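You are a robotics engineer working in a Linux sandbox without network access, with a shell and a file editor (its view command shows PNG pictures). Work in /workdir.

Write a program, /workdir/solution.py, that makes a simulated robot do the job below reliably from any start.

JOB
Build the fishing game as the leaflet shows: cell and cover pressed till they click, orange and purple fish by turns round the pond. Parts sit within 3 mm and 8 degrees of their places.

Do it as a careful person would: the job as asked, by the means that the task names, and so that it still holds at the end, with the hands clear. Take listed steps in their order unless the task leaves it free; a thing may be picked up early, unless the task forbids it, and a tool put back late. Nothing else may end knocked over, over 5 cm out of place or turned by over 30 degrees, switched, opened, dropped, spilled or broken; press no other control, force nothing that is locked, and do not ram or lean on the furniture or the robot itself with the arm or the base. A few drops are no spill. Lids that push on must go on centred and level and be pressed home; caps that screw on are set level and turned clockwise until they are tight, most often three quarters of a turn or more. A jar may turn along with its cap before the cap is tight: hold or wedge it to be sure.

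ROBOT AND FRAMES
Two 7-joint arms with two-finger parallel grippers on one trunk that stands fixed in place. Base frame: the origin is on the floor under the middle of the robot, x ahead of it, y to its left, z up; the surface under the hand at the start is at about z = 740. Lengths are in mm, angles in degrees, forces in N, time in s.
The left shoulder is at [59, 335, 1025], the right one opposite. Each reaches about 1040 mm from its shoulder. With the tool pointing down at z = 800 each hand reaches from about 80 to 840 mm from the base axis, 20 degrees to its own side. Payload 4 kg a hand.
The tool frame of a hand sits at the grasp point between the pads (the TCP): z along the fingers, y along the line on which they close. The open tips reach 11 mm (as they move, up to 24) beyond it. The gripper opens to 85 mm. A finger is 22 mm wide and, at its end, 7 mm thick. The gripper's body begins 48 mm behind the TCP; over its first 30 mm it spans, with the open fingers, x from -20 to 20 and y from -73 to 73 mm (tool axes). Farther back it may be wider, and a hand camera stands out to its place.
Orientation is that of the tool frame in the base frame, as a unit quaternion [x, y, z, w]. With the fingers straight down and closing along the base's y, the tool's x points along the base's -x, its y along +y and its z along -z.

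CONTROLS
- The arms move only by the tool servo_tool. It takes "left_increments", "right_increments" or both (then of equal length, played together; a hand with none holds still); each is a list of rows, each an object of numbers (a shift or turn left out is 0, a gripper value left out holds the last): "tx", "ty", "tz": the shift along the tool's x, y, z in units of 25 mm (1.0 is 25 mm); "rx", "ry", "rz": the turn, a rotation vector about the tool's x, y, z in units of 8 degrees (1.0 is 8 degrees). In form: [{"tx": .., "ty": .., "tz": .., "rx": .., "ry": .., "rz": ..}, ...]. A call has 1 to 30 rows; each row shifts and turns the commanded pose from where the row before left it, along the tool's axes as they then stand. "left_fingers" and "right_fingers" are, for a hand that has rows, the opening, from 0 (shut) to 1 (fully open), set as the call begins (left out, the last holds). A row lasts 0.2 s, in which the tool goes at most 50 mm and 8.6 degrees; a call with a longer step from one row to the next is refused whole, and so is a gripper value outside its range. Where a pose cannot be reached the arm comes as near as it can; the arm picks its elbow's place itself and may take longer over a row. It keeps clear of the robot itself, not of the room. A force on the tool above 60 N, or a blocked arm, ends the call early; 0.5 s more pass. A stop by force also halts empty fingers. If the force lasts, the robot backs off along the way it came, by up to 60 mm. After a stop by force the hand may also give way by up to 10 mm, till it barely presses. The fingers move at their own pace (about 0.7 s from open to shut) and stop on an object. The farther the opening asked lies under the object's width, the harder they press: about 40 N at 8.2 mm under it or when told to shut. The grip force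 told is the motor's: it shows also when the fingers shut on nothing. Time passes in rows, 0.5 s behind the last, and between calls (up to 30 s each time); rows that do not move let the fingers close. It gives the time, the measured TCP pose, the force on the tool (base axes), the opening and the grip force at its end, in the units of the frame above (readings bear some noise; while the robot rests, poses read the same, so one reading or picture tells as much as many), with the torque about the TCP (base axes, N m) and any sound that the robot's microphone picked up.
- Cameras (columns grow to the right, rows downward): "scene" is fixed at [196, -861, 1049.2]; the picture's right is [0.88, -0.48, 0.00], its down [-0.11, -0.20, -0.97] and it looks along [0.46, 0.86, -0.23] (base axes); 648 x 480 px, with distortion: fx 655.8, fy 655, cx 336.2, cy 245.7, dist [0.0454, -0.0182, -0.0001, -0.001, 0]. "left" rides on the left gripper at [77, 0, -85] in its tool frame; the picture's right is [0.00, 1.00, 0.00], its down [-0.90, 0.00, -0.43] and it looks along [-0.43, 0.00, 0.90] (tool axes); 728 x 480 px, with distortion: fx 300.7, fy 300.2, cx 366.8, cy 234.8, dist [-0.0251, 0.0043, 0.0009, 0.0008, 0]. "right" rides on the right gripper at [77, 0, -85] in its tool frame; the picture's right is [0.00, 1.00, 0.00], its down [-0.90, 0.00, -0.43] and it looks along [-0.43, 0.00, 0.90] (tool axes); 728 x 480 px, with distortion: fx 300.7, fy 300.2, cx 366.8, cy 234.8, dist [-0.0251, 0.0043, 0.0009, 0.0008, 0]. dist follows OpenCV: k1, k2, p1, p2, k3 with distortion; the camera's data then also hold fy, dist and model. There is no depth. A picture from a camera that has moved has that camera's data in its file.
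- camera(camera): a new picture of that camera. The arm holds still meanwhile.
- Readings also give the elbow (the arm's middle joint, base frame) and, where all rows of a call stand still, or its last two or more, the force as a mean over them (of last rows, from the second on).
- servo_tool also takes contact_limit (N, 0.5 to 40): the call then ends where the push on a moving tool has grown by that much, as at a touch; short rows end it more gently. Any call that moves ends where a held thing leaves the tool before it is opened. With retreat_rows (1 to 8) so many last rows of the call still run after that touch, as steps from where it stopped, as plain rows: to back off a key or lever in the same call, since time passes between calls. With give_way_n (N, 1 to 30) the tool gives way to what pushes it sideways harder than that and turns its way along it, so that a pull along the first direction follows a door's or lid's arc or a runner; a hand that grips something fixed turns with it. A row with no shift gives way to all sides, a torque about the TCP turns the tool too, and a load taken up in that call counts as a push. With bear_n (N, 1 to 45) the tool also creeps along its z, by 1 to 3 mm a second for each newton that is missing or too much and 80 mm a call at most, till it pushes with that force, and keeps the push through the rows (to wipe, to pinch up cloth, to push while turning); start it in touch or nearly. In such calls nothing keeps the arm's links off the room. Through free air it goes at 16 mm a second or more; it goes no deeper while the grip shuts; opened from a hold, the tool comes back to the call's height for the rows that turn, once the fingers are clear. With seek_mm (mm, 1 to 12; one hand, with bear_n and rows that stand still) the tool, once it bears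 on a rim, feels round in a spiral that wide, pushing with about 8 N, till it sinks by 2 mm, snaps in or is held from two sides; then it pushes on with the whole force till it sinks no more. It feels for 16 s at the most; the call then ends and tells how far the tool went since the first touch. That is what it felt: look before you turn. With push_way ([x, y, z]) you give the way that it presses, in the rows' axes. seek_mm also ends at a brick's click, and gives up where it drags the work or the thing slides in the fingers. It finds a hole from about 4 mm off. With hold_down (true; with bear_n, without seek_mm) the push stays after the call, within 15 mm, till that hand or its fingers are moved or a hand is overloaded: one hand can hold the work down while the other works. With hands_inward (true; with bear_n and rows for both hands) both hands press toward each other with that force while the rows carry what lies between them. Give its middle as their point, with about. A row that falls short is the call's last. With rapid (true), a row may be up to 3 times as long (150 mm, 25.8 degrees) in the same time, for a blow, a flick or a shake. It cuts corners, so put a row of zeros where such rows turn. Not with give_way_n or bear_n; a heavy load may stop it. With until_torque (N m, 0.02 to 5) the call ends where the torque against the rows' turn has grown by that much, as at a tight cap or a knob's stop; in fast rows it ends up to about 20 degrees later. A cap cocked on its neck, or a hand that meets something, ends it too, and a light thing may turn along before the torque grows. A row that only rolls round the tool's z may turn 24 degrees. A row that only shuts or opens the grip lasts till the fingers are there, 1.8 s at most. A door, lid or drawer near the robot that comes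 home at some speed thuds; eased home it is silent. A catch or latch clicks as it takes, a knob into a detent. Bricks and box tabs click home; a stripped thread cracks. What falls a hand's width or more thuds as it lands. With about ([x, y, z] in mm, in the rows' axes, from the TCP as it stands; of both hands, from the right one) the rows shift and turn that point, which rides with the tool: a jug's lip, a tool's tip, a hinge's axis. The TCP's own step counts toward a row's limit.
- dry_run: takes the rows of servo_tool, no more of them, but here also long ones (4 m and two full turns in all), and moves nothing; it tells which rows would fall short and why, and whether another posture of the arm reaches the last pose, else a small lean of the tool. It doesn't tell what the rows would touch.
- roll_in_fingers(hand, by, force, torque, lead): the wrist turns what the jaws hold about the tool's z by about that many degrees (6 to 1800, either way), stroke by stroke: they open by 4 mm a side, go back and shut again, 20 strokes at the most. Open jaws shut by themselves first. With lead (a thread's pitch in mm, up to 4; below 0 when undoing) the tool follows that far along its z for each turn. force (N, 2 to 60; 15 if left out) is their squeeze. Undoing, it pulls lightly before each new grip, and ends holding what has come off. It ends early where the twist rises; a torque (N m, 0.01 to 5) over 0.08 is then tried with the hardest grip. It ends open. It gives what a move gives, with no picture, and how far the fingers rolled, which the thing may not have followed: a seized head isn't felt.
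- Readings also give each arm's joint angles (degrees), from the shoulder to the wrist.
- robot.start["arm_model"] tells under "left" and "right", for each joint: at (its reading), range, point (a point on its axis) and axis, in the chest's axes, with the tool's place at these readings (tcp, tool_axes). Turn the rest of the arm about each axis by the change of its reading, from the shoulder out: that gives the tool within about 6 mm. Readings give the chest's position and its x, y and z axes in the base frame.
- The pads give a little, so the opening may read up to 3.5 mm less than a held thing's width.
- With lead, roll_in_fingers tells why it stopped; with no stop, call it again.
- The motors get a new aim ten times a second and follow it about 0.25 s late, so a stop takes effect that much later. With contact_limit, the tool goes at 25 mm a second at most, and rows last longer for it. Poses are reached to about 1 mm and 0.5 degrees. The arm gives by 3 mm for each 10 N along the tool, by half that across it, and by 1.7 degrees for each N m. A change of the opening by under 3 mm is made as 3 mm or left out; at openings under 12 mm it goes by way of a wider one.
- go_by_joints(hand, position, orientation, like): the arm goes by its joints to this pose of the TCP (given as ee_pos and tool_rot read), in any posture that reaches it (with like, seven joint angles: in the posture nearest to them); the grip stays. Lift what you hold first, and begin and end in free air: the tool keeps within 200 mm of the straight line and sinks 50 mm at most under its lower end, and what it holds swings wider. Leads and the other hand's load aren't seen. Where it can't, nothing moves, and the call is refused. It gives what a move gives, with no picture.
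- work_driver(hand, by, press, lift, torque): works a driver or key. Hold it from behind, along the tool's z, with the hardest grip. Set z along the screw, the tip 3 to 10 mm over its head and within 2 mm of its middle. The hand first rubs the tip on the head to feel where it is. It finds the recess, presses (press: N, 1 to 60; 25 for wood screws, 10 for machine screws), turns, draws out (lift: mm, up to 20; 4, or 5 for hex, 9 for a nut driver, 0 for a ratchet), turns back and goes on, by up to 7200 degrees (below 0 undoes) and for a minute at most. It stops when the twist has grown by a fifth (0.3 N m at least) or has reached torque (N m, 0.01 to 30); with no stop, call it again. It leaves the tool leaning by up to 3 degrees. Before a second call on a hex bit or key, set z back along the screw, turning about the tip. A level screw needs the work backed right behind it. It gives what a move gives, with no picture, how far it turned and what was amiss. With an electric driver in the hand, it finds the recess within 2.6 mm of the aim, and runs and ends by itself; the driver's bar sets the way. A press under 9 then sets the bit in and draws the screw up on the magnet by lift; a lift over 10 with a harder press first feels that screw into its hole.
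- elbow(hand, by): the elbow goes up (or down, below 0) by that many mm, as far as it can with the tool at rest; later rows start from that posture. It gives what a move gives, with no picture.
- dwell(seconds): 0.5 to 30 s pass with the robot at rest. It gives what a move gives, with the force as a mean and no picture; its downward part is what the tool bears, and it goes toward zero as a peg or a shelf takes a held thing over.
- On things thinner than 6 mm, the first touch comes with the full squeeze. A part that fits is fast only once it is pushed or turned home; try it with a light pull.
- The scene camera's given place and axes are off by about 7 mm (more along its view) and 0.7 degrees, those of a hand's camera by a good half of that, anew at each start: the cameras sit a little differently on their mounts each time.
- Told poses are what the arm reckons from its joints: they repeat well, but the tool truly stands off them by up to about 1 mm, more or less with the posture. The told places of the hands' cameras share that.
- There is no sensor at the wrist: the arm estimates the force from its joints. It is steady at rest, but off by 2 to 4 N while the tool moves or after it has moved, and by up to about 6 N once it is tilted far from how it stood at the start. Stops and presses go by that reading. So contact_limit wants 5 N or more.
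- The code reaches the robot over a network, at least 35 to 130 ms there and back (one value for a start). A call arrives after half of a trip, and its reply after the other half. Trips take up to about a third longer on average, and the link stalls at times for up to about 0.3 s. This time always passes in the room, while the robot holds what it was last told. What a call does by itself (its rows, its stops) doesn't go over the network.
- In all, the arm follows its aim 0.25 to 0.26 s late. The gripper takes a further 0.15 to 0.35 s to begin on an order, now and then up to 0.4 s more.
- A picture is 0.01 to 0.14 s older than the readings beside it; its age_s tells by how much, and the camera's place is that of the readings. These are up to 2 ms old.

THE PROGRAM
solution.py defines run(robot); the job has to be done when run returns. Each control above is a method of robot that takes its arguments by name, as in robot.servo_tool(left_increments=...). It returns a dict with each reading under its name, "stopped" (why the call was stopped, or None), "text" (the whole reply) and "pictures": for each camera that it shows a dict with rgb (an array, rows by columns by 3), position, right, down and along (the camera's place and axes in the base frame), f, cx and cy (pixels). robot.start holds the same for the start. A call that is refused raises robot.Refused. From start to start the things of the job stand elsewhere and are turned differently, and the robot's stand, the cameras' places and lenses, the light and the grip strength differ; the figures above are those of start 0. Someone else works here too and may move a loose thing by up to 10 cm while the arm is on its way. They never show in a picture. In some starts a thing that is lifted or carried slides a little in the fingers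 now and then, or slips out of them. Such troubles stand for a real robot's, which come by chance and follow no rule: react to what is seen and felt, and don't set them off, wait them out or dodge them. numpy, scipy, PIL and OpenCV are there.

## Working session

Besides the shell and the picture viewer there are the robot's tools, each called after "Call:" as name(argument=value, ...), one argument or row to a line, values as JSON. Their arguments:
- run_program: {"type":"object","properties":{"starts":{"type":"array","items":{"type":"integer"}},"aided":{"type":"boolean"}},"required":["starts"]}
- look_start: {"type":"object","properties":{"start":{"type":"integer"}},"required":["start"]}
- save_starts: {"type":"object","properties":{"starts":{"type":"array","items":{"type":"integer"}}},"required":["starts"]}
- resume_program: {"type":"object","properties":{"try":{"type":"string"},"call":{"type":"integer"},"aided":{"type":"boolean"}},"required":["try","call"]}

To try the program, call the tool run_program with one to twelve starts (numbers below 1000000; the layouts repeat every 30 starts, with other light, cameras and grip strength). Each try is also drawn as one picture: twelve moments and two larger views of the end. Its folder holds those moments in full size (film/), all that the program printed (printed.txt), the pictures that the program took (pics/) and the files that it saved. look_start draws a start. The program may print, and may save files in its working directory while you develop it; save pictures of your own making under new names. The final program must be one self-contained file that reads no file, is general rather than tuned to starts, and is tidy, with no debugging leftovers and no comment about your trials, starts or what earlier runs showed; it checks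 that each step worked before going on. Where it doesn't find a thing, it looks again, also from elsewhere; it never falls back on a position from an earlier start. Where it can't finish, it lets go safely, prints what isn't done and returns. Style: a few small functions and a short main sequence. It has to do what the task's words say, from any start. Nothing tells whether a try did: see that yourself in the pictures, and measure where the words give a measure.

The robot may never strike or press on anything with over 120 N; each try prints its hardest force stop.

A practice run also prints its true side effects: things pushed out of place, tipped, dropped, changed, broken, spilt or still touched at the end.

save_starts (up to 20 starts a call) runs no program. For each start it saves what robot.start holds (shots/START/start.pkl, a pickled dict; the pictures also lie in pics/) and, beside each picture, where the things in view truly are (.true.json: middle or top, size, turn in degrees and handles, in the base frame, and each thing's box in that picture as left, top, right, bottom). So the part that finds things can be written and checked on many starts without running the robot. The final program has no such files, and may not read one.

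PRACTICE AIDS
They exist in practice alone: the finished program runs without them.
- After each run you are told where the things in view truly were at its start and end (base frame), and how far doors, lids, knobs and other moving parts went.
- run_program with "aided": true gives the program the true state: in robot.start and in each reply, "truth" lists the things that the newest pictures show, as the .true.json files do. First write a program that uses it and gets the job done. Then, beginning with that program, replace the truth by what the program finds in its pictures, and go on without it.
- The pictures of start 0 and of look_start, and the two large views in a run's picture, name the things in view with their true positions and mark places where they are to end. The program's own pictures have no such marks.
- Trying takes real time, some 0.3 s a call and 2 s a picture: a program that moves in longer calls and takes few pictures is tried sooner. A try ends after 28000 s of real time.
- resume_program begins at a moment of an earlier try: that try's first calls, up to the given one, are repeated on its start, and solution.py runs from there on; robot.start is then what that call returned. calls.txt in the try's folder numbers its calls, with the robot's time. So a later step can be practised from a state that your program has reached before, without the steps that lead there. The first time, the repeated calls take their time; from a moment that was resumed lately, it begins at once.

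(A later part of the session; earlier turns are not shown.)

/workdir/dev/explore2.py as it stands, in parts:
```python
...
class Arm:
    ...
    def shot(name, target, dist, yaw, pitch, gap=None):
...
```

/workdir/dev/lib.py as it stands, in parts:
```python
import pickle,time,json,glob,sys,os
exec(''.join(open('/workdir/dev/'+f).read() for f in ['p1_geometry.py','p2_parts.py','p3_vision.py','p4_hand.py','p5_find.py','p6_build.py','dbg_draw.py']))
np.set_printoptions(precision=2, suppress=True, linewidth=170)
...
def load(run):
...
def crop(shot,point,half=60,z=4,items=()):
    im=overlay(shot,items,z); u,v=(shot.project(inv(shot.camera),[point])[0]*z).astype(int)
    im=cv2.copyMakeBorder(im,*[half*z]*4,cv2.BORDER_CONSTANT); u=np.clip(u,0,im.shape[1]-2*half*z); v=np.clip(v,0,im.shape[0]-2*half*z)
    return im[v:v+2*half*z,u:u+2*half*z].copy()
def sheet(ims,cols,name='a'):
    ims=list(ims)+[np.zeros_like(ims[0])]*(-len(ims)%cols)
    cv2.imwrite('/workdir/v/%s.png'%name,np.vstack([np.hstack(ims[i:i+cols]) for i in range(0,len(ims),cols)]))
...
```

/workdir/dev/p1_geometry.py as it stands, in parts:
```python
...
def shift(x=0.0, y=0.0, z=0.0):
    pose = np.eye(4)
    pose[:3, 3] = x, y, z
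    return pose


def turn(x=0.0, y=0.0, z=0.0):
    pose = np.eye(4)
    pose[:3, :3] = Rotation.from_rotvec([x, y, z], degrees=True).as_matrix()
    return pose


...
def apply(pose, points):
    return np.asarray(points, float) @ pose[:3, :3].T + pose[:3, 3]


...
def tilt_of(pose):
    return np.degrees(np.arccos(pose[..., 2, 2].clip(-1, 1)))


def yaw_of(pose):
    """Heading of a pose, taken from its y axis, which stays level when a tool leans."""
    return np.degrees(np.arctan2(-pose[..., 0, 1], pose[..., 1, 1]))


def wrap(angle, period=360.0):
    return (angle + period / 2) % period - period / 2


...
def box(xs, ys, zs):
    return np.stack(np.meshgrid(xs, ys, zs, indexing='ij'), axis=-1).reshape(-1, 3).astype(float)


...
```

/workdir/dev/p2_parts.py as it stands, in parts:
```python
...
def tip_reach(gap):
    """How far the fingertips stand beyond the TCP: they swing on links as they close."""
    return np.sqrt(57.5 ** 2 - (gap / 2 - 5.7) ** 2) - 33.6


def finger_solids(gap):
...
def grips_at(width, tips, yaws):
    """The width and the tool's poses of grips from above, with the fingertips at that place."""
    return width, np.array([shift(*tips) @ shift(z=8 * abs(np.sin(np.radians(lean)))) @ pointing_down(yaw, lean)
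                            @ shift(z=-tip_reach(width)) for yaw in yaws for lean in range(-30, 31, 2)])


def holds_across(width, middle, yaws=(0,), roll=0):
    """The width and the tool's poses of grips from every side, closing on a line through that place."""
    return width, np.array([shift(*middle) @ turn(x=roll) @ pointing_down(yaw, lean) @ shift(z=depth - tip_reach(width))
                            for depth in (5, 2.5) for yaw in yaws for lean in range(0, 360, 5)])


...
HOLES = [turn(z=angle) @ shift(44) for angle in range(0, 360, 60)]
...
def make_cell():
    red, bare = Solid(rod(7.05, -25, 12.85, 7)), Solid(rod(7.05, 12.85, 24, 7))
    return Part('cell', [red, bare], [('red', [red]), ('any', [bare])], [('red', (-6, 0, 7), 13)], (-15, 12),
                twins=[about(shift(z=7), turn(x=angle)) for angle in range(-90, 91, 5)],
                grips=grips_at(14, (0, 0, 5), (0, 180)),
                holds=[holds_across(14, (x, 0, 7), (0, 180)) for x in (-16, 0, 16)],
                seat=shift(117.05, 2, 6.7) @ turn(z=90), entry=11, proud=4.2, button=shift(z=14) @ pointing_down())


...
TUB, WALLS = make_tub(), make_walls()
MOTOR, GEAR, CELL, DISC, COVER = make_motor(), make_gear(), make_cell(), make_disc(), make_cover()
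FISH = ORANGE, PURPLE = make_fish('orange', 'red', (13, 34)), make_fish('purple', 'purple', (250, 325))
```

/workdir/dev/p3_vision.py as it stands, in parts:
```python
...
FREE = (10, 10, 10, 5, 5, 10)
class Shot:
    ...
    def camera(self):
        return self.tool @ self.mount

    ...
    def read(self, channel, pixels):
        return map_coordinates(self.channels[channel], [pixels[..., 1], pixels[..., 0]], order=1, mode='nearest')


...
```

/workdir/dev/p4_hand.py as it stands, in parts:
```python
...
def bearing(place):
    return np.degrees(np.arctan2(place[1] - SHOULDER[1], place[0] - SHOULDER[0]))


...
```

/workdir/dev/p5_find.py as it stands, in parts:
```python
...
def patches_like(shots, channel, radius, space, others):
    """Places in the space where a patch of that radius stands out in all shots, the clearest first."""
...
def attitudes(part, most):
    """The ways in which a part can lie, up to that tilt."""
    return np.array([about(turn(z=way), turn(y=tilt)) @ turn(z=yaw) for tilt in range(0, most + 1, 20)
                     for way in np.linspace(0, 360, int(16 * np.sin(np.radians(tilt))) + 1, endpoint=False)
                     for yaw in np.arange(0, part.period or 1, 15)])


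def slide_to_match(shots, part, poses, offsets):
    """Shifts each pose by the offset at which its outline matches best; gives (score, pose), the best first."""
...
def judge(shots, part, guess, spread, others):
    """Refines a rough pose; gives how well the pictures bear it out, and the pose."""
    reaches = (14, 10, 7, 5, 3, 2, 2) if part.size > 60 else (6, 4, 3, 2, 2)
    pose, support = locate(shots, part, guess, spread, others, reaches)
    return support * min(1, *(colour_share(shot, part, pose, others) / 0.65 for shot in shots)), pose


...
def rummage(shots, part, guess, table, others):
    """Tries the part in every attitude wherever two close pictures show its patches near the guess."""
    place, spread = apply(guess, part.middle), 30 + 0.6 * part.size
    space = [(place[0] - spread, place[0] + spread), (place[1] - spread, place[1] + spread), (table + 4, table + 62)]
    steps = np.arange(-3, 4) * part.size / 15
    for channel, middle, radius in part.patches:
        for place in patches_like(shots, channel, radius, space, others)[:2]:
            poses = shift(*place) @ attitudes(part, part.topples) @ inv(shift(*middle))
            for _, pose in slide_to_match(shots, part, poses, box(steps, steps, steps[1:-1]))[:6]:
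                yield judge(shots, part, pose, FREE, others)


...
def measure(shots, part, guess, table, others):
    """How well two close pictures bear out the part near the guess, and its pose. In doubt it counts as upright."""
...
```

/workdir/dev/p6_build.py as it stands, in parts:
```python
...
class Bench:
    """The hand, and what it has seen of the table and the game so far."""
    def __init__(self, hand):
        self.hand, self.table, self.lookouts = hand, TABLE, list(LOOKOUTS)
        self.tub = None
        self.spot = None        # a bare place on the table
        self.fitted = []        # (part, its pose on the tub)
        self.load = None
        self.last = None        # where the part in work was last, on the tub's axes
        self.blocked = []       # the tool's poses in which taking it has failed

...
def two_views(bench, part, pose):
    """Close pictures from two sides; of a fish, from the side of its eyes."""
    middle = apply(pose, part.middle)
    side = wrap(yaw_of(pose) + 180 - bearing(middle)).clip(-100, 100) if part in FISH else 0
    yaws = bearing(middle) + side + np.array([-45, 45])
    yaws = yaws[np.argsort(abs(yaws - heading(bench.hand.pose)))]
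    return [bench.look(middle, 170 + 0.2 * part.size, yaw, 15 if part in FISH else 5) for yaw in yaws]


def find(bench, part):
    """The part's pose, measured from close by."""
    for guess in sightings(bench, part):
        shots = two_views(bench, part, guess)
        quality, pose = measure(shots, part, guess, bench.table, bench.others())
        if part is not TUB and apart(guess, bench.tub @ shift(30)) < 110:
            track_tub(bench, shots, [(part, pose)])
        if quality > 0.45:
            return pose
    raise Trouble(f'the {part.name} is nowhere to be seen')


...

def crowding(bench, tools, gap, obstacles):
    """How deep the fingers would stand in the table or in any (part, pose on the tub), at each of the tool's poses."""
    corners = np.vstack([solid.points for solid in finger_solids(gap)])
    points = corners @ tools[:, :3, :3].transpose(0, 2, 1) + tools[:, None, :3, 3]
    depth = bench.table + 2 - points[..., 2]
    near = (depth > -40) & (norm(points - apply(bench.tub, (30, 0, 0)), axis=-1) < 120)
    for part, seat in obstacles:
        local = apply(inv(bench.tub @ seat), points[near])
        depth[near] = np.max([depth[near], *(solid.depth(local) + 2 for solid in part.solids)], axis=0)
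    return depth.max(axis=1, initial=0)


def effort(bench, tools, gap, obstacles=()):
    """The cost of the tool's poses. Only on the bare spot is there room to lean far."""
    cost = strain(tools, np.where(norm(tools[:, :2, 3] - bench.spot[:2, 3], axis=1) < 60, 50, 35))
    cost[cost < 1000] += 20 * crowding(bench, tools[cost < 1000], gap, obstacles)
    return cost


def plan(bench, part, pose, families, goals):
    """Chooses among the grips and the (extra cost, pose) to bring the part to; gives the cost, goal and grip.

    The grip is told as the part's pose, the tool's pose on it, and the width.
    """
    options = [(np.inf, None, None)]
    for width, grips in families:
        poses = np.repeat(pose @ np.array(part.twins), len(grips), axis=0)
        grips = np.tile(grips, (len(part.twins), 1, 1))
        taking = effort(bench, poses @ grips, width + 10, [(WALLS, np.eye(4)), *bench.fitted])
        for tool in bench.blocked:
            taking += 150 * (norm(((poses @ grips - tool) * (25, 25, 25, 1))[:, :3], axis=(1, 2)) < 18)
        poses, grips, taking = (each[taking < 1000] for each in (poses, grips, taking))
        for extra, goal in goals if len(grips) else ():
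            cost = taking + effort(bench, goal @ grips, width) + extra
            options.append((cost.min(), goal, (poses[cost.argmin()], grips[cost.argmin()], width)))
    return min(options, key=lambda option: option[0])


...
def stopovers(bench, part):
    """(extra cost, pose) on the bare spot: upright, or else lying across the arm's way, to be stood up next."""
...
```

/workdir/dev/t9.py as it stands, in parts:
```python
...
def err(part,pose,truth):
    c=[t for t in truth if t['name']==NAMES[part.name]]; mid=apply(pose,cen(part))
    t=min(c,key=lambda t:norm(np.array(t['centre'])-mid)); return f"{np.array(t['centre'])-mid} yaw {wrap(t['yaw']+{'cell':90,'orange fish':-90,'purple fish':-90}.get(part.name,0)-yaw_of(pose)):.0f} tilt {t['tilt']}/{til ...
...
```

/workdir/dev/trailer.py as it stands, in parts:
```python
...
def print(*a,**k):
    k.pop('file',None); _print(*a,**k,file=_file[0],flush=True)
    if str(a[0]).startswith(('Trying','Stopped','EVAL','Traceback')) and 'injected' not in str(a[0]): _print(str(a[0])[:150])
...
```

Call:
run_program(
  starts=[5,7,8,13],
  aided=true,
)

```text
start 5: the program ran to its end; ended at 614 s after 307 calls; force stops 0; side effects: none; picture: runs/016_start5/film.png
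truly, at the start (base frame, mm): game tub middle [582.0, -134.0, 755.0], turned -74.0 degrees; game motor middle [668.0, -285.0, 748.0], turned -5.0 degrees; drive gear middle [611.0, -286.0, 747.0], turned -117.0 degrees; pond disc middle [601.0, 130.0, 754.0], turned -103.0 degrees; orange fish middle [730.0, 140.0, 759.0], turned -140.0 degrees; purple fish middle [730.0, 8.0, 759.0], turned -115.0 degrees; orange fish middle [730.0, 96.0, 759.0], turned -90.0 degrees; purple fish middle [730.0, -36.0, 759.0], turned -65.0 degrees; orange fish middle [730.0, 52.0, 759.0], turned -40.0 degrees; purple fish middle [730.0, -80.0, 759.0], turned -15.0 degrees; red cell middle [572.0, -433.0, 747.0], turned -105.0 degrees; motor cover middle [686.0, -353.0, 750.0], turned -98.0 degrees; black lever middle [575.0, 289.0, 763.0], turned -90.0 degrees; white plunger middle [575.0, 340.0, 757.0], turned 90.0 degrees; labelled cover middle [675.0, 315.0, 754.0], turned -90.0 degrees
truly, at the end (base frame, mm): game tub middle [433.0, -353.0, 755.0], turned -80.0 degrees; game motor middle [430.0, -421.0, 754.0], turned 5.0 degrees; drive gear middle [441.0, -402.0, 759.0], turned -116.0 degrees; pond disc middle [601.0, 130.0, 754.0], turned -103.0 degrees; orange fish middle [730.0, 140.0, 759.0], turned -140.0 degrees; purple fish middle [730.0, 8.0, 759.0], turned -115.0 degrees; orange fish middle [730.0, 96.0, 759.0], turned -90.0 degrees; purple fish middle [730.0, -36.0, 759.0], turned -65.0 degrees; orange fish middle [730.0, 52.0, 759.0], turned -40.0 degrees; purple fish middle [730.0, -80.0, 759.0], turned -15.0 degrees; red cell middle [443.0, -461.0, 747.0], turned -81.0 degrees; motor cover middle [686.0, -353.0, 750.0], turned -98.0 degrees; fishing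 game leaflet middle [893.0, -50.0, 873.0], turned -94.0 degrees; white plunger middle [575.0, 340.0, 757.0], turned 90.0 degrees; black lever middle [575.0, 289.0, 763.0], turned -90.0 degrees; open housing middle [615.0, 480.0, 754.0], turned -90.0 degrees
Trying again: the fingers did not close on the cell.
Trying again: the fingers did not get down to the cell.
Trying again: the fingers did not get down to the cell.
Trying again: the fingers did not get down to the cell.
Trying again: the fingers did not close on the cell.
Trying again: the fingers did not close on the cell.
Trying again: the fingers did not get down to the cell.
Trying again: the fingers did not get down to the cell.
Trying again: the fingers did not get down to the cell.
Trying again: the fingers did not close on the cell.
Trying again: the fingers did not get down to the cell.
Trying again: the fingers did not close on the cell.
Trying again: the fingers did not close on the cell.
Trying again: the fingers did not get down to the cell.
Stopped: the fingers did not get down to the cell. Not fitted: cell, disc, cover, orange fish, orange fish, orange fish, purple fish, purple fish, pur
EVAL FAIL mot 1.8/-5/0 gea 0.9/0/0 BAD cel 24.7/-1/0 BAD dis 485.6/-23/0 BAD cov 250.8/-18/0 BAD ora 511.3/90/0 BAD pur 423.1/55/0 BAD ora 474.5/140/0

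start 7: the program ran to its end; ended at 1002 s after 531 calls; force stops 0; side effects: none; picture: runs/016_start7/film.png
truly, at the start (base frame, mm): game tub middle [601.0, -143.0, 755.0], turned -93.0 degrees; game motor middle [452.0, -196.0, 748.0], turned -11.0 degrees; drive gear middle [429.0, -251.0, 747.0], turned -72.0 degrees; pond disc middle [531.0, 99.0, 754.0], turned -99.0 degrees; orange fish middle [730.0, 140.0, 759.0], turned -140.0 degrees; purple fish middle [730.0, 8.0, 759.0], turned -115.0 degrees; orange fish middle [730.0, 96.0, 759.0], turned -90.0 degrees; purple fish middle [730.0, -36.0, 759.0], turned -65.0 degrees; orange fish middle [730.0, 52.0, 759.0], turned -40.0 degrees; purple fish middle [730.0, -80.0, 759.0], turned -15.0 degrees; red cell middle [599.0, -383.0, 747.0], turned -69.0 degrees; motor cover middle [699.0, -318.0, 750.0], turned -64.0 degrees; black lever middle [575.0, 289.0, 763.0], turned -90.0 degrees; white plunger middle [575.0, 340.0, 757.0], turned 90.0 degrees; labelled cover middle [675.0, 315.0, 754.0], turned -90.0 degrees; fishing game leaflet middle [886.0, -138.0, 873.0], turned -92.0 degrees
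truly, at the end (base frame, mm): game tub middle [601.0, -144.0, 755.0], turned -93.0 degrees; game motor middle [584.0, -209.0, 754.0], turned -3.0 degrees; drive gear middle [599.0, -193.0, 759.0], turned -101.0 degrees; pond disc middle [603.0, -114.0, 766.0], turned -93.0 degrees; orange fish middle [642.0, -94.0, 761.0], turned 119.0 degrees; purple fish middle [563.0, -134.0, 761.0], turned -65.0 degrees; orange fish middle [565.0, -90.0, 761.0], turned -122.0 degrees; purple fish middle [639.0, -138.0, 761.0], turned 58.0 degrees; orange fish middle [599.0, -158.0, 761.0], turned -4.0 degrees; purple fish middle [606.0, -70.0, 761.0], turned 179.0 degrees; red cell middle [599.0, -231.0, 754.0], turned -93.0 degrees; motor cover middle [598.0, -215.0, 760.0], turned -93.0 degrees; fishing game leaflet middle [886.0, -138.0, 873.0], turned -92.0 degrees; white plunger middle [575.0, 340.0, 757.0], turned 90.0 degrees; black lever middle [575.0, 289.0, 763.0], turned -90.0 degrees; open housing middle [615.0, 480.0, 754.0], turned -90.0 degrees
EVAL ok mot 1.1/0/0 gea 0.6/0/0 cel 0.6/0/0 dis 0.4/0/0 cov 0.9/0/0 ora 0.2/2/0 pur 0.4/-2/0 ora 0.7/1/0 pur 0.5/1/0 ora 1.3/-1/0 pur 1.1/2/0

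start 8: the program ran to its end; ended at 1088 s after 555 calls; force stops 0; side effects: none; picture: runs/016_start8/film.png
truly, at the start (base frame, mm): game tub middle [587.0, -117.0, 755.0], turned -61.0 degrees; game motor middle [612.0, -321.0, 748.0], turned -20.0 degrees; drive gear middle [618.0, -378.0, 747.0], turned -86.0 degrees; pond disc middle [604.0, 102.0, 754.0], turned -96.0 degrees; orange fish middle [730.0, 140.0, 759.0], turned -140.0 degrees; purple fish middle [730.0, 8.0, 759.0], turned -115.0 degrees; orange fish middle [730.0, 96.0, 759.0], turned -90.0 degrees; purple fish middle [730.0, -36.0, 759.0], turned -65.0 degrees; orange fish middle [730.0, 52.0, 759.0], turned -40.0 degrees; purple fish middle [730.0, -80.0, 759.0], turned -15.0 degrees; red cell middle [492.0, -321.0, 747.0], turned -49.0 degrees; motor cover middle [709.0, -330.0, 750.0], turned -104.0 degrees; black lever middle [575.0, 289.0, 763.0], turned -90.0 degrees; white plunger middle [575.0, 340.0, 757.0], turned 90.0 degrees; labelled cover middle [675.0, 315.0, 754.0], turned -90.0 degrees; open housing middle [615.0, 480.0, 754.0], turned -90.0 degrees
truly, at the end (base frame, mm): game tub middle [587.0, -117.0, 755.0], turned -60.0 degrees; drive gear middle [611.0, -159.0, 759.0], turned -64.0 degrees; pond disc middle [572.0, -91.0, 766.0], turned -120.0 degrees; orange fish middle [528.0, -91.0, 761.0], turned -92.0 degrees; purple fish middle [551.0, -53.0, 761.0], turned -151.0 degrees; orange fish middle [594.0, -53.0, 761.0], turned 149.0 degrees; purple fish middle [616.0, -91.0, 761.0], turned 89.0 degrees; orange fish middle [593.0, -129.0, 761.0], turned 25.0 degrees; purple fish middle [550.0, -129.0, 761.0], turned -27.0 degrees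; motor cover middle [622.0, -178.0, 760.0], turned -60.0 degrees; fishing game leaflet middle [881.0, -136.0, 873.0], turned -93.0 degrees; white plunger middle [575.0, 340.0, 757.0], turned 90.0 degrees; black lever middle [575.0, 289.0, 763.0], turned -90.0 degrees; open housing middle [615.0, 480.0, 754.0], turned -90.0 degrees; labelled cover middle [675.0, 315.0, 754.0], turned -90.0 degrees
EVAL ok mot 0.5/0/0 gea 0.7/0/0 cel 0.7/-1/0 dis 0.0/0/0 cov 0.3/0/0 ora 0.0/-2/0 pur 1.0/-1/0 ora 0.1/-1/0 pur 0.0/-1/0 ora 1.0/-5/0 pur 0.1/3/0

start 13: the program ran to its end; ended at 1310 s after 658 calls; force stops 0; side effects: none; picture: runs/016_start13/film.png
truly, at the start (base frame, mm): game tub middle [576.0, -116.0, 755.0], turned -98.0 degrees; game motor middle [541.0, -283.0, 748.0], turned 8.0 degrees; drive gear middle [468.0, -268.0, 747.0], turned -112.0 degrees; pond disc middle [530.0, 124.0, 754.0], turned -108.0 degrees; orange fish middle [730.0, 140.0, 759.0], turned -140.0 degrees; purple fish middle [730.0, 8.0, 759.0], turned -115.0 degrees; orange fish middle [730.0, 96.0, 759.0], turned -90.0 degrees; purple fish middle [730.0, -36.0, 759.0], turned -65.0 degrees; orange fish middle [730.0, 52.0, 759.0], turned -40.0 degrees; purple fish middle [730.0, -80.0, 759.0], turned -15.0 degrees; red cell middle [621.0, -437.0, 747.0], turned -82.0 degrees; motor cover middle [673.0, -304.0, 750.0], turned -74.0 degrees; black lever middle [575.0, 289.0, 763.0], turned -90.0 degrees; white plunger middle [575.0, 340.0, 757.0], turned 90.0 degrees; labelled cover middle [675.0, 315.0, 754.0], turned -90.0 degrees; open housing middle [615.0, 480.0, 754.0], turned -90.0 degrees
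truly, at the end (base frame, mm): game tub middle [576.0, -116.0, 755.0], turned -98.0 degrees; drive gear middle [569.0, -165.0, 759.0], turned -116.0 degrees; pond disc middle [580.0, -87.0, 766.0], turned -98.0 degrees; orange fish middle [546.0, -59.0, 761.0], turned -132.0 degrees; purple fish middle [730.0, 8.0, 759.0], turned -115.0 degrees; orange fish middle [397.0, -406.0, 752.0], turned 168.0 degrees; purple fish middle [730.0, -36.0, 759.0], turned -65.0 degrees; orange fish middle [574.0, -131.0, 761.0], turned -7.0 degrees; purple fish middle [730.0, -80.0, 759.0], turned -15.0 degrees; motor cover middle [567.0, -186.0, 760.0], turned -98.0 degrees; fishing game leaflet middle [888.0, -39.0, 873.0], turned -86.0 degrees; white plunger middle [575.0, 340.0, 757.0], turned 90.0 degrees; black lever middle [575.0, 289.0, 763.0], turned -90.0 degrees; open housing middle [615.0, 480.0, 754.0], turned -90.0 degrees
Trying again: the orange fish is nowhere to be seen.
Trying again: the orange fish is nowhere to be seen.
Trying again: the orange fish is nowhere to be seen.
Trying again: the orange fish is nowhere to be seen.
Trying again: the orange fish is nowhere to be seen.
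Trying again: the orange fish is nowhere to be seen.
Trying again: the orange fish is nowhere to be seen.
Trying again: the orange fish is nowhere to be seen.
Trying again: the orange fish is nowhere to be seen.
Trying again: the orange fish is nowhere to be seen.
Trying again: the orange fish is nowhere to be seen.
Trying again: the orange fish is nowhere to be seen.
Trying again: the orange fish is nowhere to be seen.
Trying again: the orange fish is nowhere to be seen.
Trying again: the orange fish is nowhere to be seen.
Stopped: the orange fish is nowhere to be seen. Not fitted: orange fish, purple fish, purple fish, purple fish.
EVAL FAIL mot 0.8/0/0 gea 0.5/0/0 cel 1.2/0/0 dis 0.7/0/0 cov 0.8/0/0 ora 0.5/-4/0 BAD pur 152.4/73/0 BAD ora 328.1/176/90 BAD pur 138.8/-117/0 ora 1.
```

```bash
cd /workdir; awk '/== cell/,0' runs/016_start5/log.txt | cut -c1-175 | head -48; echo; grep -n "== orange" runs/016_start13/log.txt; tac runs/016_start13/log.txt | awk '{print} /== orange/{exit}' | tac | cut -c1-175 | head -40
```

```text
== cell t=208.1 call 101
    scan #31 [(0.76, 572, -433)]
    measure #33 cell q=0.90 [ 572.53 -433.38  740.3   -15.37] truth-est [-0.53  0.38  0.4 ] yaw 0 tilt 0/0 
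    plan cost 1 goal [ 608.16 -217.68  747.78   15.99] tilt 0 width 14 leans 0 0
    pick #34 cell 0.94 moved [ 0.17  0.02 -0.   -0.   -0.    0.07] truth-est [-0.7  0.4  0.4] yaw 0 tilt 0/0
    picked: tool yaw -15 lean 0 gap 14.4
    INJECTED DROP at [ 594.6 -297.6  818.3]  call 117
Trying again: injected drop.
    empty_hand done, call 118
    measure #36 cell q=0.74 [ 598.62 -245.91  741.07    9.77] truth-est [-0.62 -0.09 -0.37] yaw -180 tilt 125/0 RUMMAGED
    find/track_tub #36 tub 0.88 moved [ 0.04  0.18  0.01 -0.01  0.   -0.06] truth-est [-0.41  0.55 -0.34] yaw 0 tilt 0/0
    plan cost 91 goal [ 608.21 -217.71  747.78   15.92] tilt 0 width 14 leans 25 0
    pick #37 cell 0.98 moved [ 0.03 -0.27  0.12  0.   -0.13 -0.28] truth-est [-0.64 -0.09 -0.43] yaw -179 tilt 125/25
    STOP stopped in row 1 (right hand): the held thing left the tool; the commanded pose is now the measured one call 128 ['install', 'pick']
    let go at [137.58 -14.49   1.25  20.38  18.25  82.11] F [1.6, 0.7, 0.0]
Trying again: the fingers did not close on the cell.
    empty_hand done, call 131
    measure #39 cell q=0.91 [ 597.39 -238.26  741.21   12.75] truth-est [-0.12 -0.18  0.08] yaw -180 tilt 120/25 
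    find/track_tub #39 tub 1.00 moved [-3.25  1.03  0.11  0.    0.   -0.52] truth-est [-0.24  0.22 -0.44] yaw -0 tilt 0/0
    plan cost 113 goal [ 607.3  -214.61  747.88   15.4 ] tilt 0 width 14 leans 1 0
    pick #40 cell 0.91 moved [ 0.27 -0.03  0.03  0.01 -0.   -0.4 ] truth-est [-0.46  0.08  0.11] yaw -180 tilt 120/1
Trying again: the fingers did not get down to the cell.
    empty_hand done, call 141
    measure #42 cell q=0.63 [ 598.44 -241.01  740.37   12.68] truth-est [-0.44  0.02  0.33] yaw -180 tilt 120/0 RUMMAGED
    find/track_tub #42 tub 0.99 moved [ 1.47 -0.04 -0.04  0.01  0.02 -0.03] truth-est [-0.58  0.65 -0.39] yaw -0 tilt 0/0
    plan cost 116 goal [ 607.59 -216.06  747.8    15.37] tilt 0 width 14 leans 25 2
    pick #43 cell 0.58 moved [-0.06  0.13  0.08  0.   -0.1   0.2 ] truth-est [-0.4   0.19  0.25] yaw -180 tilt 120/25
Trying again: the fingers did not get down to the cell.
    empty_hand done, call 151
    measure #45 cell q=0.77 [ 598.34 -241.08  740.93   12.74] truth-est [-0.34  0.1  -0.23] yaw -180 tilt 120/0 
    find/track_tub #45 tub 0.99 moved [-0.58  0.08  0.03 -0.01 -0.   -0.46] truth-est [-0.28  0.13 -0.43] yaw 0 tilt 0/0
    plan cost 138 goal [ 606.6  -215.74  747.84   14.91] tilt 0 width 14 leans 24 22
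    spot [ 436.   -450.    741.29]
    plan cost 194 goal [ 436.5  -450.    741.29   -0.  ] tilt 0 width 14 leans 10 0
    pick #47 cell 0.88 moved [-0.46  0.32  0.05  0.   -0.03  0.18] truth-est [ 0.15  0.01 -0.24] yaw -180 tilt 120/10
Trying again: the fingers did not get down to the cell.
    empty_hand done, call 162
    measure #49 cell q=0.78 [ 598.21 -241.    740.95   12.82] truth-est [-0.21 -0.   -0.25] yaw -180 tilt 120/0 
    plan cost 136 goal [ 606.6  -215.74  747.84   14.91] tilt 0 width 14 leans 24 22
    spot [ 430.   -434.    741.29]
    plan cost 202 goal [ 430.5  -434.    741.29   -0.  ] tilt 0 width 14 leans 25 0
    pick #51 cell 0.98 moved [-0.37 -0.17  0.05  0.    0.07  0.15] truth-est [ 0.16 -0.04 -0.29] yaw -180 tilt 120/25
    let go at [134.43 -12.8    1.43  19.84  19.21  86.55] F [1.8, -1.9, 11.0]
Trying again: the fingers did not close on the cell.
    empty_hand done, call 177
    measure #53 cell q=0.94 [ 597.8  -238.32  740.9    13.55] truth-est [ 0.2   0.32 -0.2 ] yaw -180 tilt 122/0 
    find/track_tub #53 tub 0.99 moved [-4.03  1.76  0.13 -0.01 -0.   -1.15] truth-est [-0.36  0.93 -0.56] yaw 0 tilt 0/0
    plan cost 171 goal [ 605.   -212.01  747.98   13.76] tilt 0 width 14 leans 26 22

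87:== orange fish t=375.2 call 193
98:== orange fish t=412.7 call 214
119:== orange fish t=494.4 call 259
== orange fish t=494.4 call 259
    scan #75 [(0.54, 661, 90)]
    measure #77 orange fish q=0.83 [665.03  93.18 771.71 135.79] truth-est [-0.24 -0.4  -2.21] yaw -1 tilt 180/179 RUMMAGED
    spot [ 396.   -416.    740.86]
    plan cost 527 goal [ 398.77 -404.46  768.41  166.48] tilt 130 width 24 leans 26 25
    pick #79 orange fish 0.93 moved [ 0.2   0.25  0.    0.   -0.05 -2.17] truth-est [-0.2  -0.09 -2.2 ] yaw -3 tilt 180/179
    picked: tool yaw 48 lean 26 gap 24.1
    in_fingers #80 0.96 moved [-0.17 -0.4  -0.17  0.01  0.27  0.12] truth-est [-0.4  -1.75 -0.7 ] yaw -5 tilt 129/130
    let go at [ 339.35 -136.39   27.36  101.26   91.96   42.76] F [-1.2, -2.8, 2.4]
    set_down done, call 280
    measure #82 orange fish q=0.38 [ 386.72 -415.5   763.29   80.52] truth-est [ 2.66 -0.32 -3.82] yaw -3 tilt 90/121 RUMMAGED
    scan #83 []
    scan #84 [(0.35, 397, -408)]
    scan #85 [(0.18, 394, -408)]
    scan #86 []
    scan #87 []
    scan #88 []
    scan #89 [(0.19, 402, -410)]
    scan #90 []
    measure #92 orange fish q=0.37 [ 386.27 -402.11  769.61  -61.89] truth-est [ 4.58  2.33 -6.06] yaw 140 tilt 90/143 RUMMAGED
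Trying again: the orange fish is nowhere to be seen.
    empty_hand done, call 305
    measure #94 orange fish q=0.34 [ 387.42 -401.68  769.38 -123.83] truth-est [ 4.19  2.56 -5.81] yaw -158 tilt 90/143 RUMMAGED
    scan #95 []
    scan #96 [(0.35, 397, -407)]
    scan #97 [(0.17, 394, -408)]
    scan #98 []
    scan #99 []
    scan #100 []
    scan #101 [(0.17, 402, -410)]
    scan #102 []
    measure #104 orange fish q=0.36 [ 387.43 -401.33  769.43 -129.13] truth-est [ 4.35  2.45 -5.93] yaw -153 tilt 90/143 RUMMAGED
Trying again: the orange fish is nowhere to be seen.
    empty_hand done, call 330
    measure #106 orange fish q=0.38 [ 386.41 -402.63  769.76  -64.19] truth-est [ 4.32  2.4  -6.02] yaw 142 tilt 90/144 RUMMAGED
    scan #107 []
    scan #108 [(0.35, 397, -407)]
    scan #109 [(0.18, 394, -408)]
    scan #110 []
    scan #111 []
```

```bash
cd /workdir/dev; cat > t19.py <<'E'
exec(open('t9.py').read().split("L=load")[0])
L=load('016_start13'); ims=[]
for i in (82,92,94):
    S=[L[i-1][1],L[i][1]]; truth=L[i][2]
    t=min([t for t in truth if t['name']=='orange fish'],key=lambda t:t['centre'][0]); print(t)
    g=shift(*t['centre'])@shift(z=-15)
    q,p=measure(S,ORANGE,g,740.86,[]); print(q,err(ORANGE,p,truth))
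    for s in S: ims.append(crop(s,t['centre'],half=50,z=4,items=[(ORANGE,p,[])]))
sheet(ims,3)
E
python t19.py
```

```text
{'name': 'orange fish', 'centre': [397.0, -406.0, 752.0], 'size': [24.0, 24.0, 31.0], 'yaw': 168.0, 'tilt': 90, 'foot_top_z': [738.0, 766.0]}
0.3834958186889354 [ 2.83  0.68 -4.08] yaw -142 tilt 90/122
{'name': 'orange fish', 'centre': [397.0, -406.0, 752.0], 'size': [24.0, 24.0, 31.0], 'yaw': 168.0, 'tilt': 90, 'foot_top_z': [738.0, 766.0]}
0.3673238224568628 [ 4.47  2.44 -5.94] yaw -161 tilt 90/142
{'name': 'orange fish', 'centre': [397.0, -406.0, 752.0], 'size': [24.0, 24.0, 31.0], 'yaw': 168.0, 'tilt': 90, 'foot_top_z': [738.0, 766.0]}
0.35935342160715567 [ 4.28  2.4  -6.04] yaw 141 tilt 90/144
```

View /workdir/v/a.png

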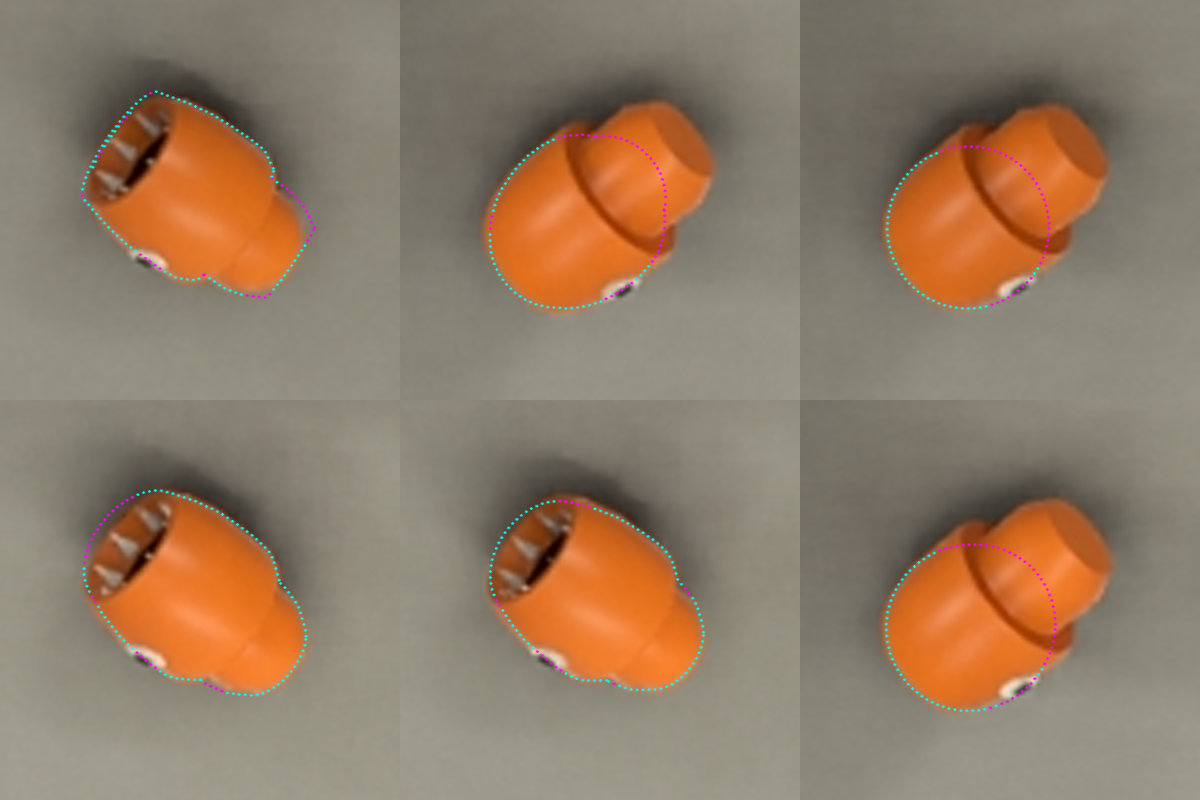

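```bash
cd /workdir/dev; cat > t20.py <<'E'
exec(open('t9.py').read().split("L=load")[0])
L=load('016_start13'); part=ORANGE; table=740.86
for i in (82,92):
    S=[L[i-1][1],L[i][1]]; truth=L[i][2]
    c=np.array([397,-406,752.5])
    best=max((judge(S,part,shift(*c)@turn(z=y)@turn(y=90)@shift(z=-15.5),FREE,[]) for y in range(0,360,20)),key=lambda e:e[0]); print('true fit',best[0],err(part,best[1],truth),best[1][:3,2],apply(best[1],part.points)[:,2].min())
    place=c; spread=48
    space = [(place[0] - spread, place[0] + spread), (place[1] - spread, place[1] + spread), (table + 4, table + 62)]
    ch,middle,radius=part.patches[0]
    pl=patches_like(S,ch,radius,space,[]); print(pl, apply(best[1],middle))
    steps = np.arange(-3, 4) * part.size / 15
    poses = shift(*pl[0]) @ attitudes(part, part.topples) @ inv(shift(*middle))
    for sc,pose in slide_to_match(S, part, poses, box(steps, steps, steps[1:-1]))[:8]: print(f'{sc:.2f}',pose[:3,2],apply(pose,middle),judge(S,part,pose,FREE,[])[0])
    print(slide_to_match(S,part,[best[1]],box([0],[0],[0]))[0][0])
E
python t20.py
```

```text
true fit 0.8940397350993378 [-0.24 -1.5  -0.05] yaw -180 tilt 90/91 [-0.21 -0.98 -0.01] 740.164228476554
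[[ 391.   -406.    762.86]] [ 396.72 -406.95  752.03]
0.70 [ 0.64  0.   -0.77] [ 393.07 -406.    758.73] 0.46236559139784944
0.68 [ 0.54  0.35 -0.77] [ 393.07 -406.    758.73] 0.42168674698795183
0.67 [ 0.34  0.   -0.94] [ 393.07 -406.    758.73] 0.43478260869565216
0.66 [ 0.27 -0.58 -0.77] [ 393.07 -410.13  758.73] 0.5287356321839081
0.64 [ 0.54  0.68 -0.5 ] [ 393.07 -406.    758.73] 0.391304347826087
0.64 [ 0.54 -0.35 -0.77] [ 393.07 -410.13  758.73] 0.5227272727272727
0.60 [ 0.19 -0.84 -0.5 ] [ 393.07 -403.93  758.73] 0.3961684011352885
0.57 [-0.   -0.98 -0.17] [ 393.07 -401.87  758.73] 0.24825174825174826
0.86576885
true fit 0.910828025477707 [ 0.16 -1.42 -0.02] yaw 179 tilt 90/91 [-0.2  -0.98 -0.01] 740.1420338028198
[[ 391.   -406.    762.86]] [ 396.35 -407.03  751.99]
0.70 [ 0.64  0.   -0.77] [ 393.07 -406.    758.73] 0.3723404255319149
0.67 [ 0.27 -0.58 -0.77] [ 391.   -410.13  758.73] 0.5294117647058824
0.66 [ 0.54  0.35 -0.77] [ 393.07 -406.    758.73] 0.3764705882352941
0.64 [ 0.34  0.   -0.94] [ 393.07 -406.    758.73] 0.40625
0.64 [ 0.54 -0.35 -0.77] [ 393.07 -408.07  758.73] 0.5232558139534884
0.60 [ 0.54  0.68 -0.5 ] [ 393.07 -406.    758.73] 0.42105263157894735
0.59 [ 0.19 -0.84 -0.5 ] [ 391.   -403.93  760.79] 0.42207792207792205
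0.57 [-0.   -0.98 -0.17] [ 393.07 -403.93  758.73] 0.43506493506493504
0.8707925
```

```bash
cd /workdir/dev; (time python t15.py all 016_start13 016_start7 016_start8 016_start5 013_start14) > /tmp/before.txt 2>&1 &
cd /workdir/dev; sleep 2; python - <<'E'
s=open('p5_find.py').read()
a="""    steps = np.arange(-3, 4) * part.size / 15
    for channel"""
b="""    steps, away = np.arange(-3, 4) * part.size / 15, np.mean([shot.camera[:3, 2] for shot in shots], axis=0)
    offsets = np.vstack([box(steps, steps, [0]) + depth * away * part.size / 11 for depth in range(-2, 7)])
    for channel"""
assert a in s; s=s.replace(a,b)
a="box(steps, steps, steps[1:-1]))[:6]"
assert a in s; s=s.replace(a,"offsets)[:6]")
open('p5_find.py','w').write(s)
E
(time python t15.py all 016_start13 016_start7 016_start8 016_start5 013_start14) > /tmp/after.txt 2>&1; wait; grep -v "^016_start5.*cell\|016_start13 [12][0-9][0-9] orange" /tmp/before.txt | cut -c1-150; echo; grep -v "^016_start5.*cell" /tmp/after.txt | cut -c1-150
```

```text
016_start13 77 orange fish 0.83 [-0.24 -0.4  -2.21] yaw -1 tilt 180/179 1
016_start13 82 orange fish 0.39 [ 2.66 -0.36 -3.89] yaw -1 tilt 90/121 1
016_start13 92 orange fish 0.38 [ 4.5   2.41 -5.91] yaw -153 tilt 90/142 1
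016_start13 94 orange fish 0.35 [ 4.29  2.39 -6.02] yaw 142 tilt 90/144 1
016_start7 20 gear 0.57 [ 0.49  0.9  -0.76] yaw 7 tilt 0/0 1
016_start7 48 cover 0.77 [ 0.6   0.76 -1.83] yaw -1 tilt 0/0 1
016_start7 52 cover 0.83 [ 0.87  0.94 -1.78] yaw -1 tilt 0/0 0
013_start14 26 gear 0.53 [-0.04  0.28  0.09] yaw -76 tilt 0/0 1
013_start14 106 orange fish 0.76 [-1.11  0.31 -0.61] yaw -0 tilt 90/91 1
013_start14 122 orange fish 0.69 [-0.11  0.05  0.4 ] yaw -3 tilt 0/0 1
013_start14 153 orange fish 0.72 [ 1.42 -0.7  -1.63] yaw -77 tilt 90/96 1
motor 14 q pct [0.65 0.67 0.74] err [0.69 1.4 ] rum 0.43 tmax 20.4
gear 17 q pct [0.53 0.61 0.65] err [0.46 0.91] rum 0.65 tmax 2.2
cell 30 q pct [0.54 0.56 0.86] err [0.64 1.2 ] rum 0.67 tmax 3.0
disc 10 q pct [0.88 0.94 0.96] err [0.7  0.81] rum 0.1 tmax 2.1
cover 15 q pct [0.74 0.77 0.81] err [1.49 2.04] rum 0.2 tmax 5.6
orange fish 84 q pct [0.35 0.38 0.75] err [1.15 7.82] rum 0.62 tmax 2.3
purple fish 38 q pct [0.67 0.7  0.76] err [0.73 1.23] rum 0.39 tmax 1.4

real	4m25.351s
user	4m14.086s
sys	0m0.540s

016_start13 77 orange fish 0.83 [-0.23 -0.41 -2.18] yaw -2 tilt 180/179 1
016_start7 20 gear 0.57 [ 0.49  0.9  -0.76] yaw 7 tilt 0/0 1
016_start7 48 cover 0.77 [ 0.6   0.76 -1.83] yaw -1 tilt 0/0 1
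016_start7 52 cover 0.83 [ 0.87  0.94 -1.78] yaw -1 tilt 0/0 0
013_start14 26 gear 0.51 [-0.41  0.22  0.39] yaw -73 tilt 0/2 1
013_start14 106 orange fish 0.77 [-1.11  0.3  -0.6 ] yaw -0 tilt 90/90 1
motor 14 q pct [0.65 0.67 0.74] err [0.7 1.4] rum 0.43 tmax 27.7
gear 17 q pct [0.51 0.6  0.65] err [0.47 0.91] rum 0.65 tmax 2.7
cell 30 q pct [0.54 0.56 0.86] err [0.64 1.21] rum 0.67 tmax 4.7
disc 10 q pct [0.88 0.94 0.96] err [0.7  0.81] rum 0.1 tmax 2.1
cover 15 q pct [0.74 0.77 0.81] err [1.49 2.04] rum 0.2 tmax 5.8
orange fish 84 q pct [0.67 0.75 0.78] err [1.12 1.61] rum 0.62 tmax 3.1
purple fish 38 q pct [0.66 0.69 0.75] err [0.73 1.23] rum 0.39 tmax 1.6

real	5m42.600s
user	5m34.628s
sys	0m0.758s
```

```bash
cd /workdir/dev; cat > sub.py <<'E'
def sub(f,*pairs):
    s=open(f).read()
    for a,b in pairs:
        assert s.count(a)==1,(f,a,s.count(a))
        s=s.replace(a,b)
    open(f,'w').write(s)
E
python - <<'E'
from sub import sub
sub('p2_parts.py',
("""                holds=[holds_across(14, (x, 0, 7), (0, 180)) for x in (-16, 0, 16)],
""","""                holds=[*(holds_across(14, (x, 0, 7), (0, 180)) for x in (-16, 0, 16)),
                       *(grips_at(50, (0, y, 4), (90, -90)) for y in (-7, 0, 7))],
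"""))
sub('p6_build.py',
('''def crowding(bench, tools, gap, obstacles):
    """How deep the fingers would stand in the table or in any (part, pose on the tub), at each of the tool's poses."""
    corners = np.vstack([solid.points for solid in finger_solids(gap)])
''','''def crowding(bench, tools, width, obstacles):
    """How deep the fingers, open or shut, would stand in the table or in any (part, pose on the tub) at each pose."""
    corners = np.vstack([solid.points for solid in finger_solids(width + 10) + finger_solids(width)[1::3]])
'''),
("def effort(bench, tools, gap, obstacles=()):","def effort(bench, tools, width, obstacles=()):"),
("20 * crowding(bench, tools[cost < 1000], gap, obstacles)","30 * crowding(bench, tools[cost < 1000], width, obstacles)"),
("poses @ grips, width + 10, [(WALLS","poses @ grips, width, [(WALLS"),
("""        self.blocked = [] ""","""        self.misses = 0         # close looks in a row that have shown nothing
        self.blocked = [] """),
("""    side = wrap(yaw_of(pose) + 180 - bearing(middle)).clip(-100, 100) if part in FISH else 0
    yaws = bearing(middle) + side + np.array([-45, 45])
""","""    side = wrap(yaw_of(pose) + 180 - bearing(middle)).clip(-99, 99) if part in FISH else 0
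    yaws = bearing(middle) + wrap(side + 55 * bench.misses, 200) + np.array([-45, 45])
"""),
('''"""Close pictures from two sides; of a fish, from the side of its eyes."""''','''"""Close pictures from two sides: of a fish, from the side of its eyes; after a miss, from other sides."""'''),
("""        if quality > 0.45:
            return pose
""","""        bench.misses = 0 if quality > 0.45 else bench.misses + 1
        if not bench.misses:
            return pose
"""))
E
python - <<'E'
import json
t=json.load(open('/workdir/shots/0/pics/000_right.true.json'))
print([x for x in t['things'] if x['name']=='red cell'])
E
cat > t21.py <<'E'
exec(open('t9.py').read().split("L=load")[0])
class H: pass
b=Bench(H()); b.tub=shift(574,-105,741)@turn(z=-74); b.table=741; b.spot=shift(430,-440,741); b.fitted=[(MOTOR,MOTOR.seat),(GEAR,GEAR.seat)]
def show(name,part,rel,seats):
    pose=b.tub@rel; t=time.time()
    c,g,gr=plan(b,part,pose,[part.grips],[(0,b.tub@s) for s in seats]); c2,g2,gr2=plan(b,part,pose,[part.grips,*part.holds],stopovers(b,part))
    f=lambda c,gr: f"{c:.0f} w={gr[2]} lean {tilt_of(gr[0]@gr[1]@turn(y=180)):.0f} tips {apply(inv(b.tub)@gr[0]@gr[1],(0,0,tip_reach(gr[2])))}" if gr else 'none'
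    print(name,'| direct',f(c,gr),'| via',f(c2,gr2),f'{time.time()-t:.1f}s')
for d in (7.2,10,14,18,22): show(f'cell end wall {d}',CELL,shift(130+d,-10)@turn(z=90),[CELL.seat])
show('cell side corner',CELL,shift(90,50.2)@turn(z=0),[CELL.seat])
show('cell pond',CELL,shift(-77.5,0)@turn(z=90),[CELL.seat])
show('cell in pond',CELL,shift(-54,0,2)@turn(z=90),[CELL.seat])
show('cell in seat',CELL,shift(z=4)@CELL.seat,[CELL.seat])
show('cell free',CELL,shift(230,0),[CELL.seat])
b.fitted=[]
show('motor in seat',MOTOR,MOTOR.seat@turn(z=8),[MOTOR.seat]); show('motor wall',MOTOR,shift(140,0)@turn(z=90),[MOTOR.seat])
b.fitted=[(MOTOR,MOTOR.seat)]
show('gear seat',GEAR,GEAR.seat@shift(z=5),[GEAR.seat]); show('gear wall',GEAR,shift(143,0),[GEAR.seat]); show('gear over wall',GEAR,shift(143,0,14)@turn(x=180),[GEAR.seat])
b.fitted=[(p,p.seat) for p in (MOTOR,GEAR,CELL,DISC)]
show('cover seat',COVER,COVER.seat@shift(z=3),[COVER.seat]); show('cover wall',COVER,shift(162,0),[COVER.seat])
b.fitted+=[(COVER,COVER.seat)]+[(ORANGE,DISC.seat@h@ORANGE.seat) for h in HOLES[1:]]; st=DISC.seat@HOLES[0]@ORANGE.seat
show('fish seat',ORANGE,st@turn(z=20),[st]); show('fish wall',ORANGE,shift(-82.5,0,12)@turn(x=90)@shift(z=-15),[st]); show('fish nose',ORANGE,shift(-87,0,12)@turn(y=90)@shift(z=-15),[st])
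show('fish on disc',ORANGE,shift(22,10,29.6)@turn(x=90)@shift(z=-15),[st])
E
python t21.py
```

```text
[{'name': 'red cell', 'centre': [666.0, -439.0, 747.0], 'size': [14.0, 50.0, 14.0], 'yaw': -115.0, 'tilt': 0, 'foot_top_z': [740.0, 754.0], 'box': [223, 235, 245, 274]}]
cell end wall 7.2 | direct 144 w=14 lean 0 tips [137.2 -10.    5. ] | via 156 w=50 lean 26 tips [143.96 -10.     5.  ] 0.9s
cell end wall 10 | direct 113 w=14 lean 25 tips [139.15 -10.     5.19] | via 103 w=50 lean 0 tips [147. -10.   4.] 0.8s
cell end wall 14 | direct 113 w=14 lean 25 tips [143.15 -10.     5.19] | via 103 w=50 lean 0 tips [151. -10.   4.] 0.7s
cell end wall 18 | direct 60 w=14 lean 20 tips [147.32 -10.     5.12] | via 103 w=50 lean 0 tips [148. -10.   4.] 0.7s
cell end wall 22 | direct 55 w=14 lean 15 tips [151.48 -10.     5.07] | via 103 w=50 lean 0 tips [152. -10.   4.] 0.6s
cell side corner | direct 117 w=14 lean 0 tips [90.  50.2  5. ] | via 217 w=14 lean 0 tips [90.  50.2  5. ] 0.9s
cell pond | direct 136 w=14 lean 0 tips [-77.5   0.    5. ] | via 102 w=50 lean 0 tips [-84.5   0.    4. ] 0.8s
cell in pond | direct 151 w=14 lean 30 tips [-55.    -0.     7.27] | via 227 w=14 lean 20 tips [-52.29   0.     4.3 ] 0.9s
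cell in seat | direct 0 w=14 lean 0 tips [117.05   2.    15.7 ] | via 100 w=14 lean 0 tips [117.05   2.    15.7 ] 0.8s
cell free | direct 3 w=14 lean 0 tips [230.   0.   5.] | via 100 w=50 lean 0 tips [230.   7.   4.] 0.4s
motor in seat | direct 5 w=24.5 lean 0 tips [ 94.85 -24.7   17.2 ] | via 103 w=24.5 lean 0 tips [ 94.85 -24.7   17.2 ] 0.0s
motor wall | direct 22 w=24.5 lean 8 tips [140.     0.    11.91] | via 120 w=24.5 lean 8 tips [140.     0.    11.91] 0.0s
gear seat | direct 0 w=10 lean 0 tips [78.58  1.96 25.2 ] | via 100 w=10 lean 0 tips [78.58  1.96 25.2 ] 1.4s
gear wall | direct 33 w=10 lean 0 tips [145.   -0.    8.7] | via 133 w=10 lean 0 tips [145.   -0.    8.7] 1.2s
gear over wall | direct none | via 527 w=24.5 lean 25 tips [142.     0.33   8.73] 0.3s
cover seat | direct 0 w=58.7 lean 0 tips [100.6  -0.   25.5] | via 100 w=58.7 lean 0 tips [100.6  25.   23. ] 0.1s
cover wall | direct 142 w=58.7 lean 0 tips [162.   -0.   11.5] | via 190 w=58.7 lean 0 tips [162.   25.   11.5] 0.0s
fish seat | direct 2 w=23.5 lean 0 tips [44.   0.  21.3] | via 101 w=23.5 lean 0 tips [44.   0.  21.3] 0.7s
fish wall | direct none | via 419 w=31 lean 25 tips [-84.61  -0.5    7.47] 0.2s
fish nose | direct none | via 428 w=23.5 lean 0 tips [-84.  -0.   7.] 0.1s
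fish on disc | direct none | via 516 w=23.5 lean 30 tips [20.75  6.78 27.44] 0.2s
```

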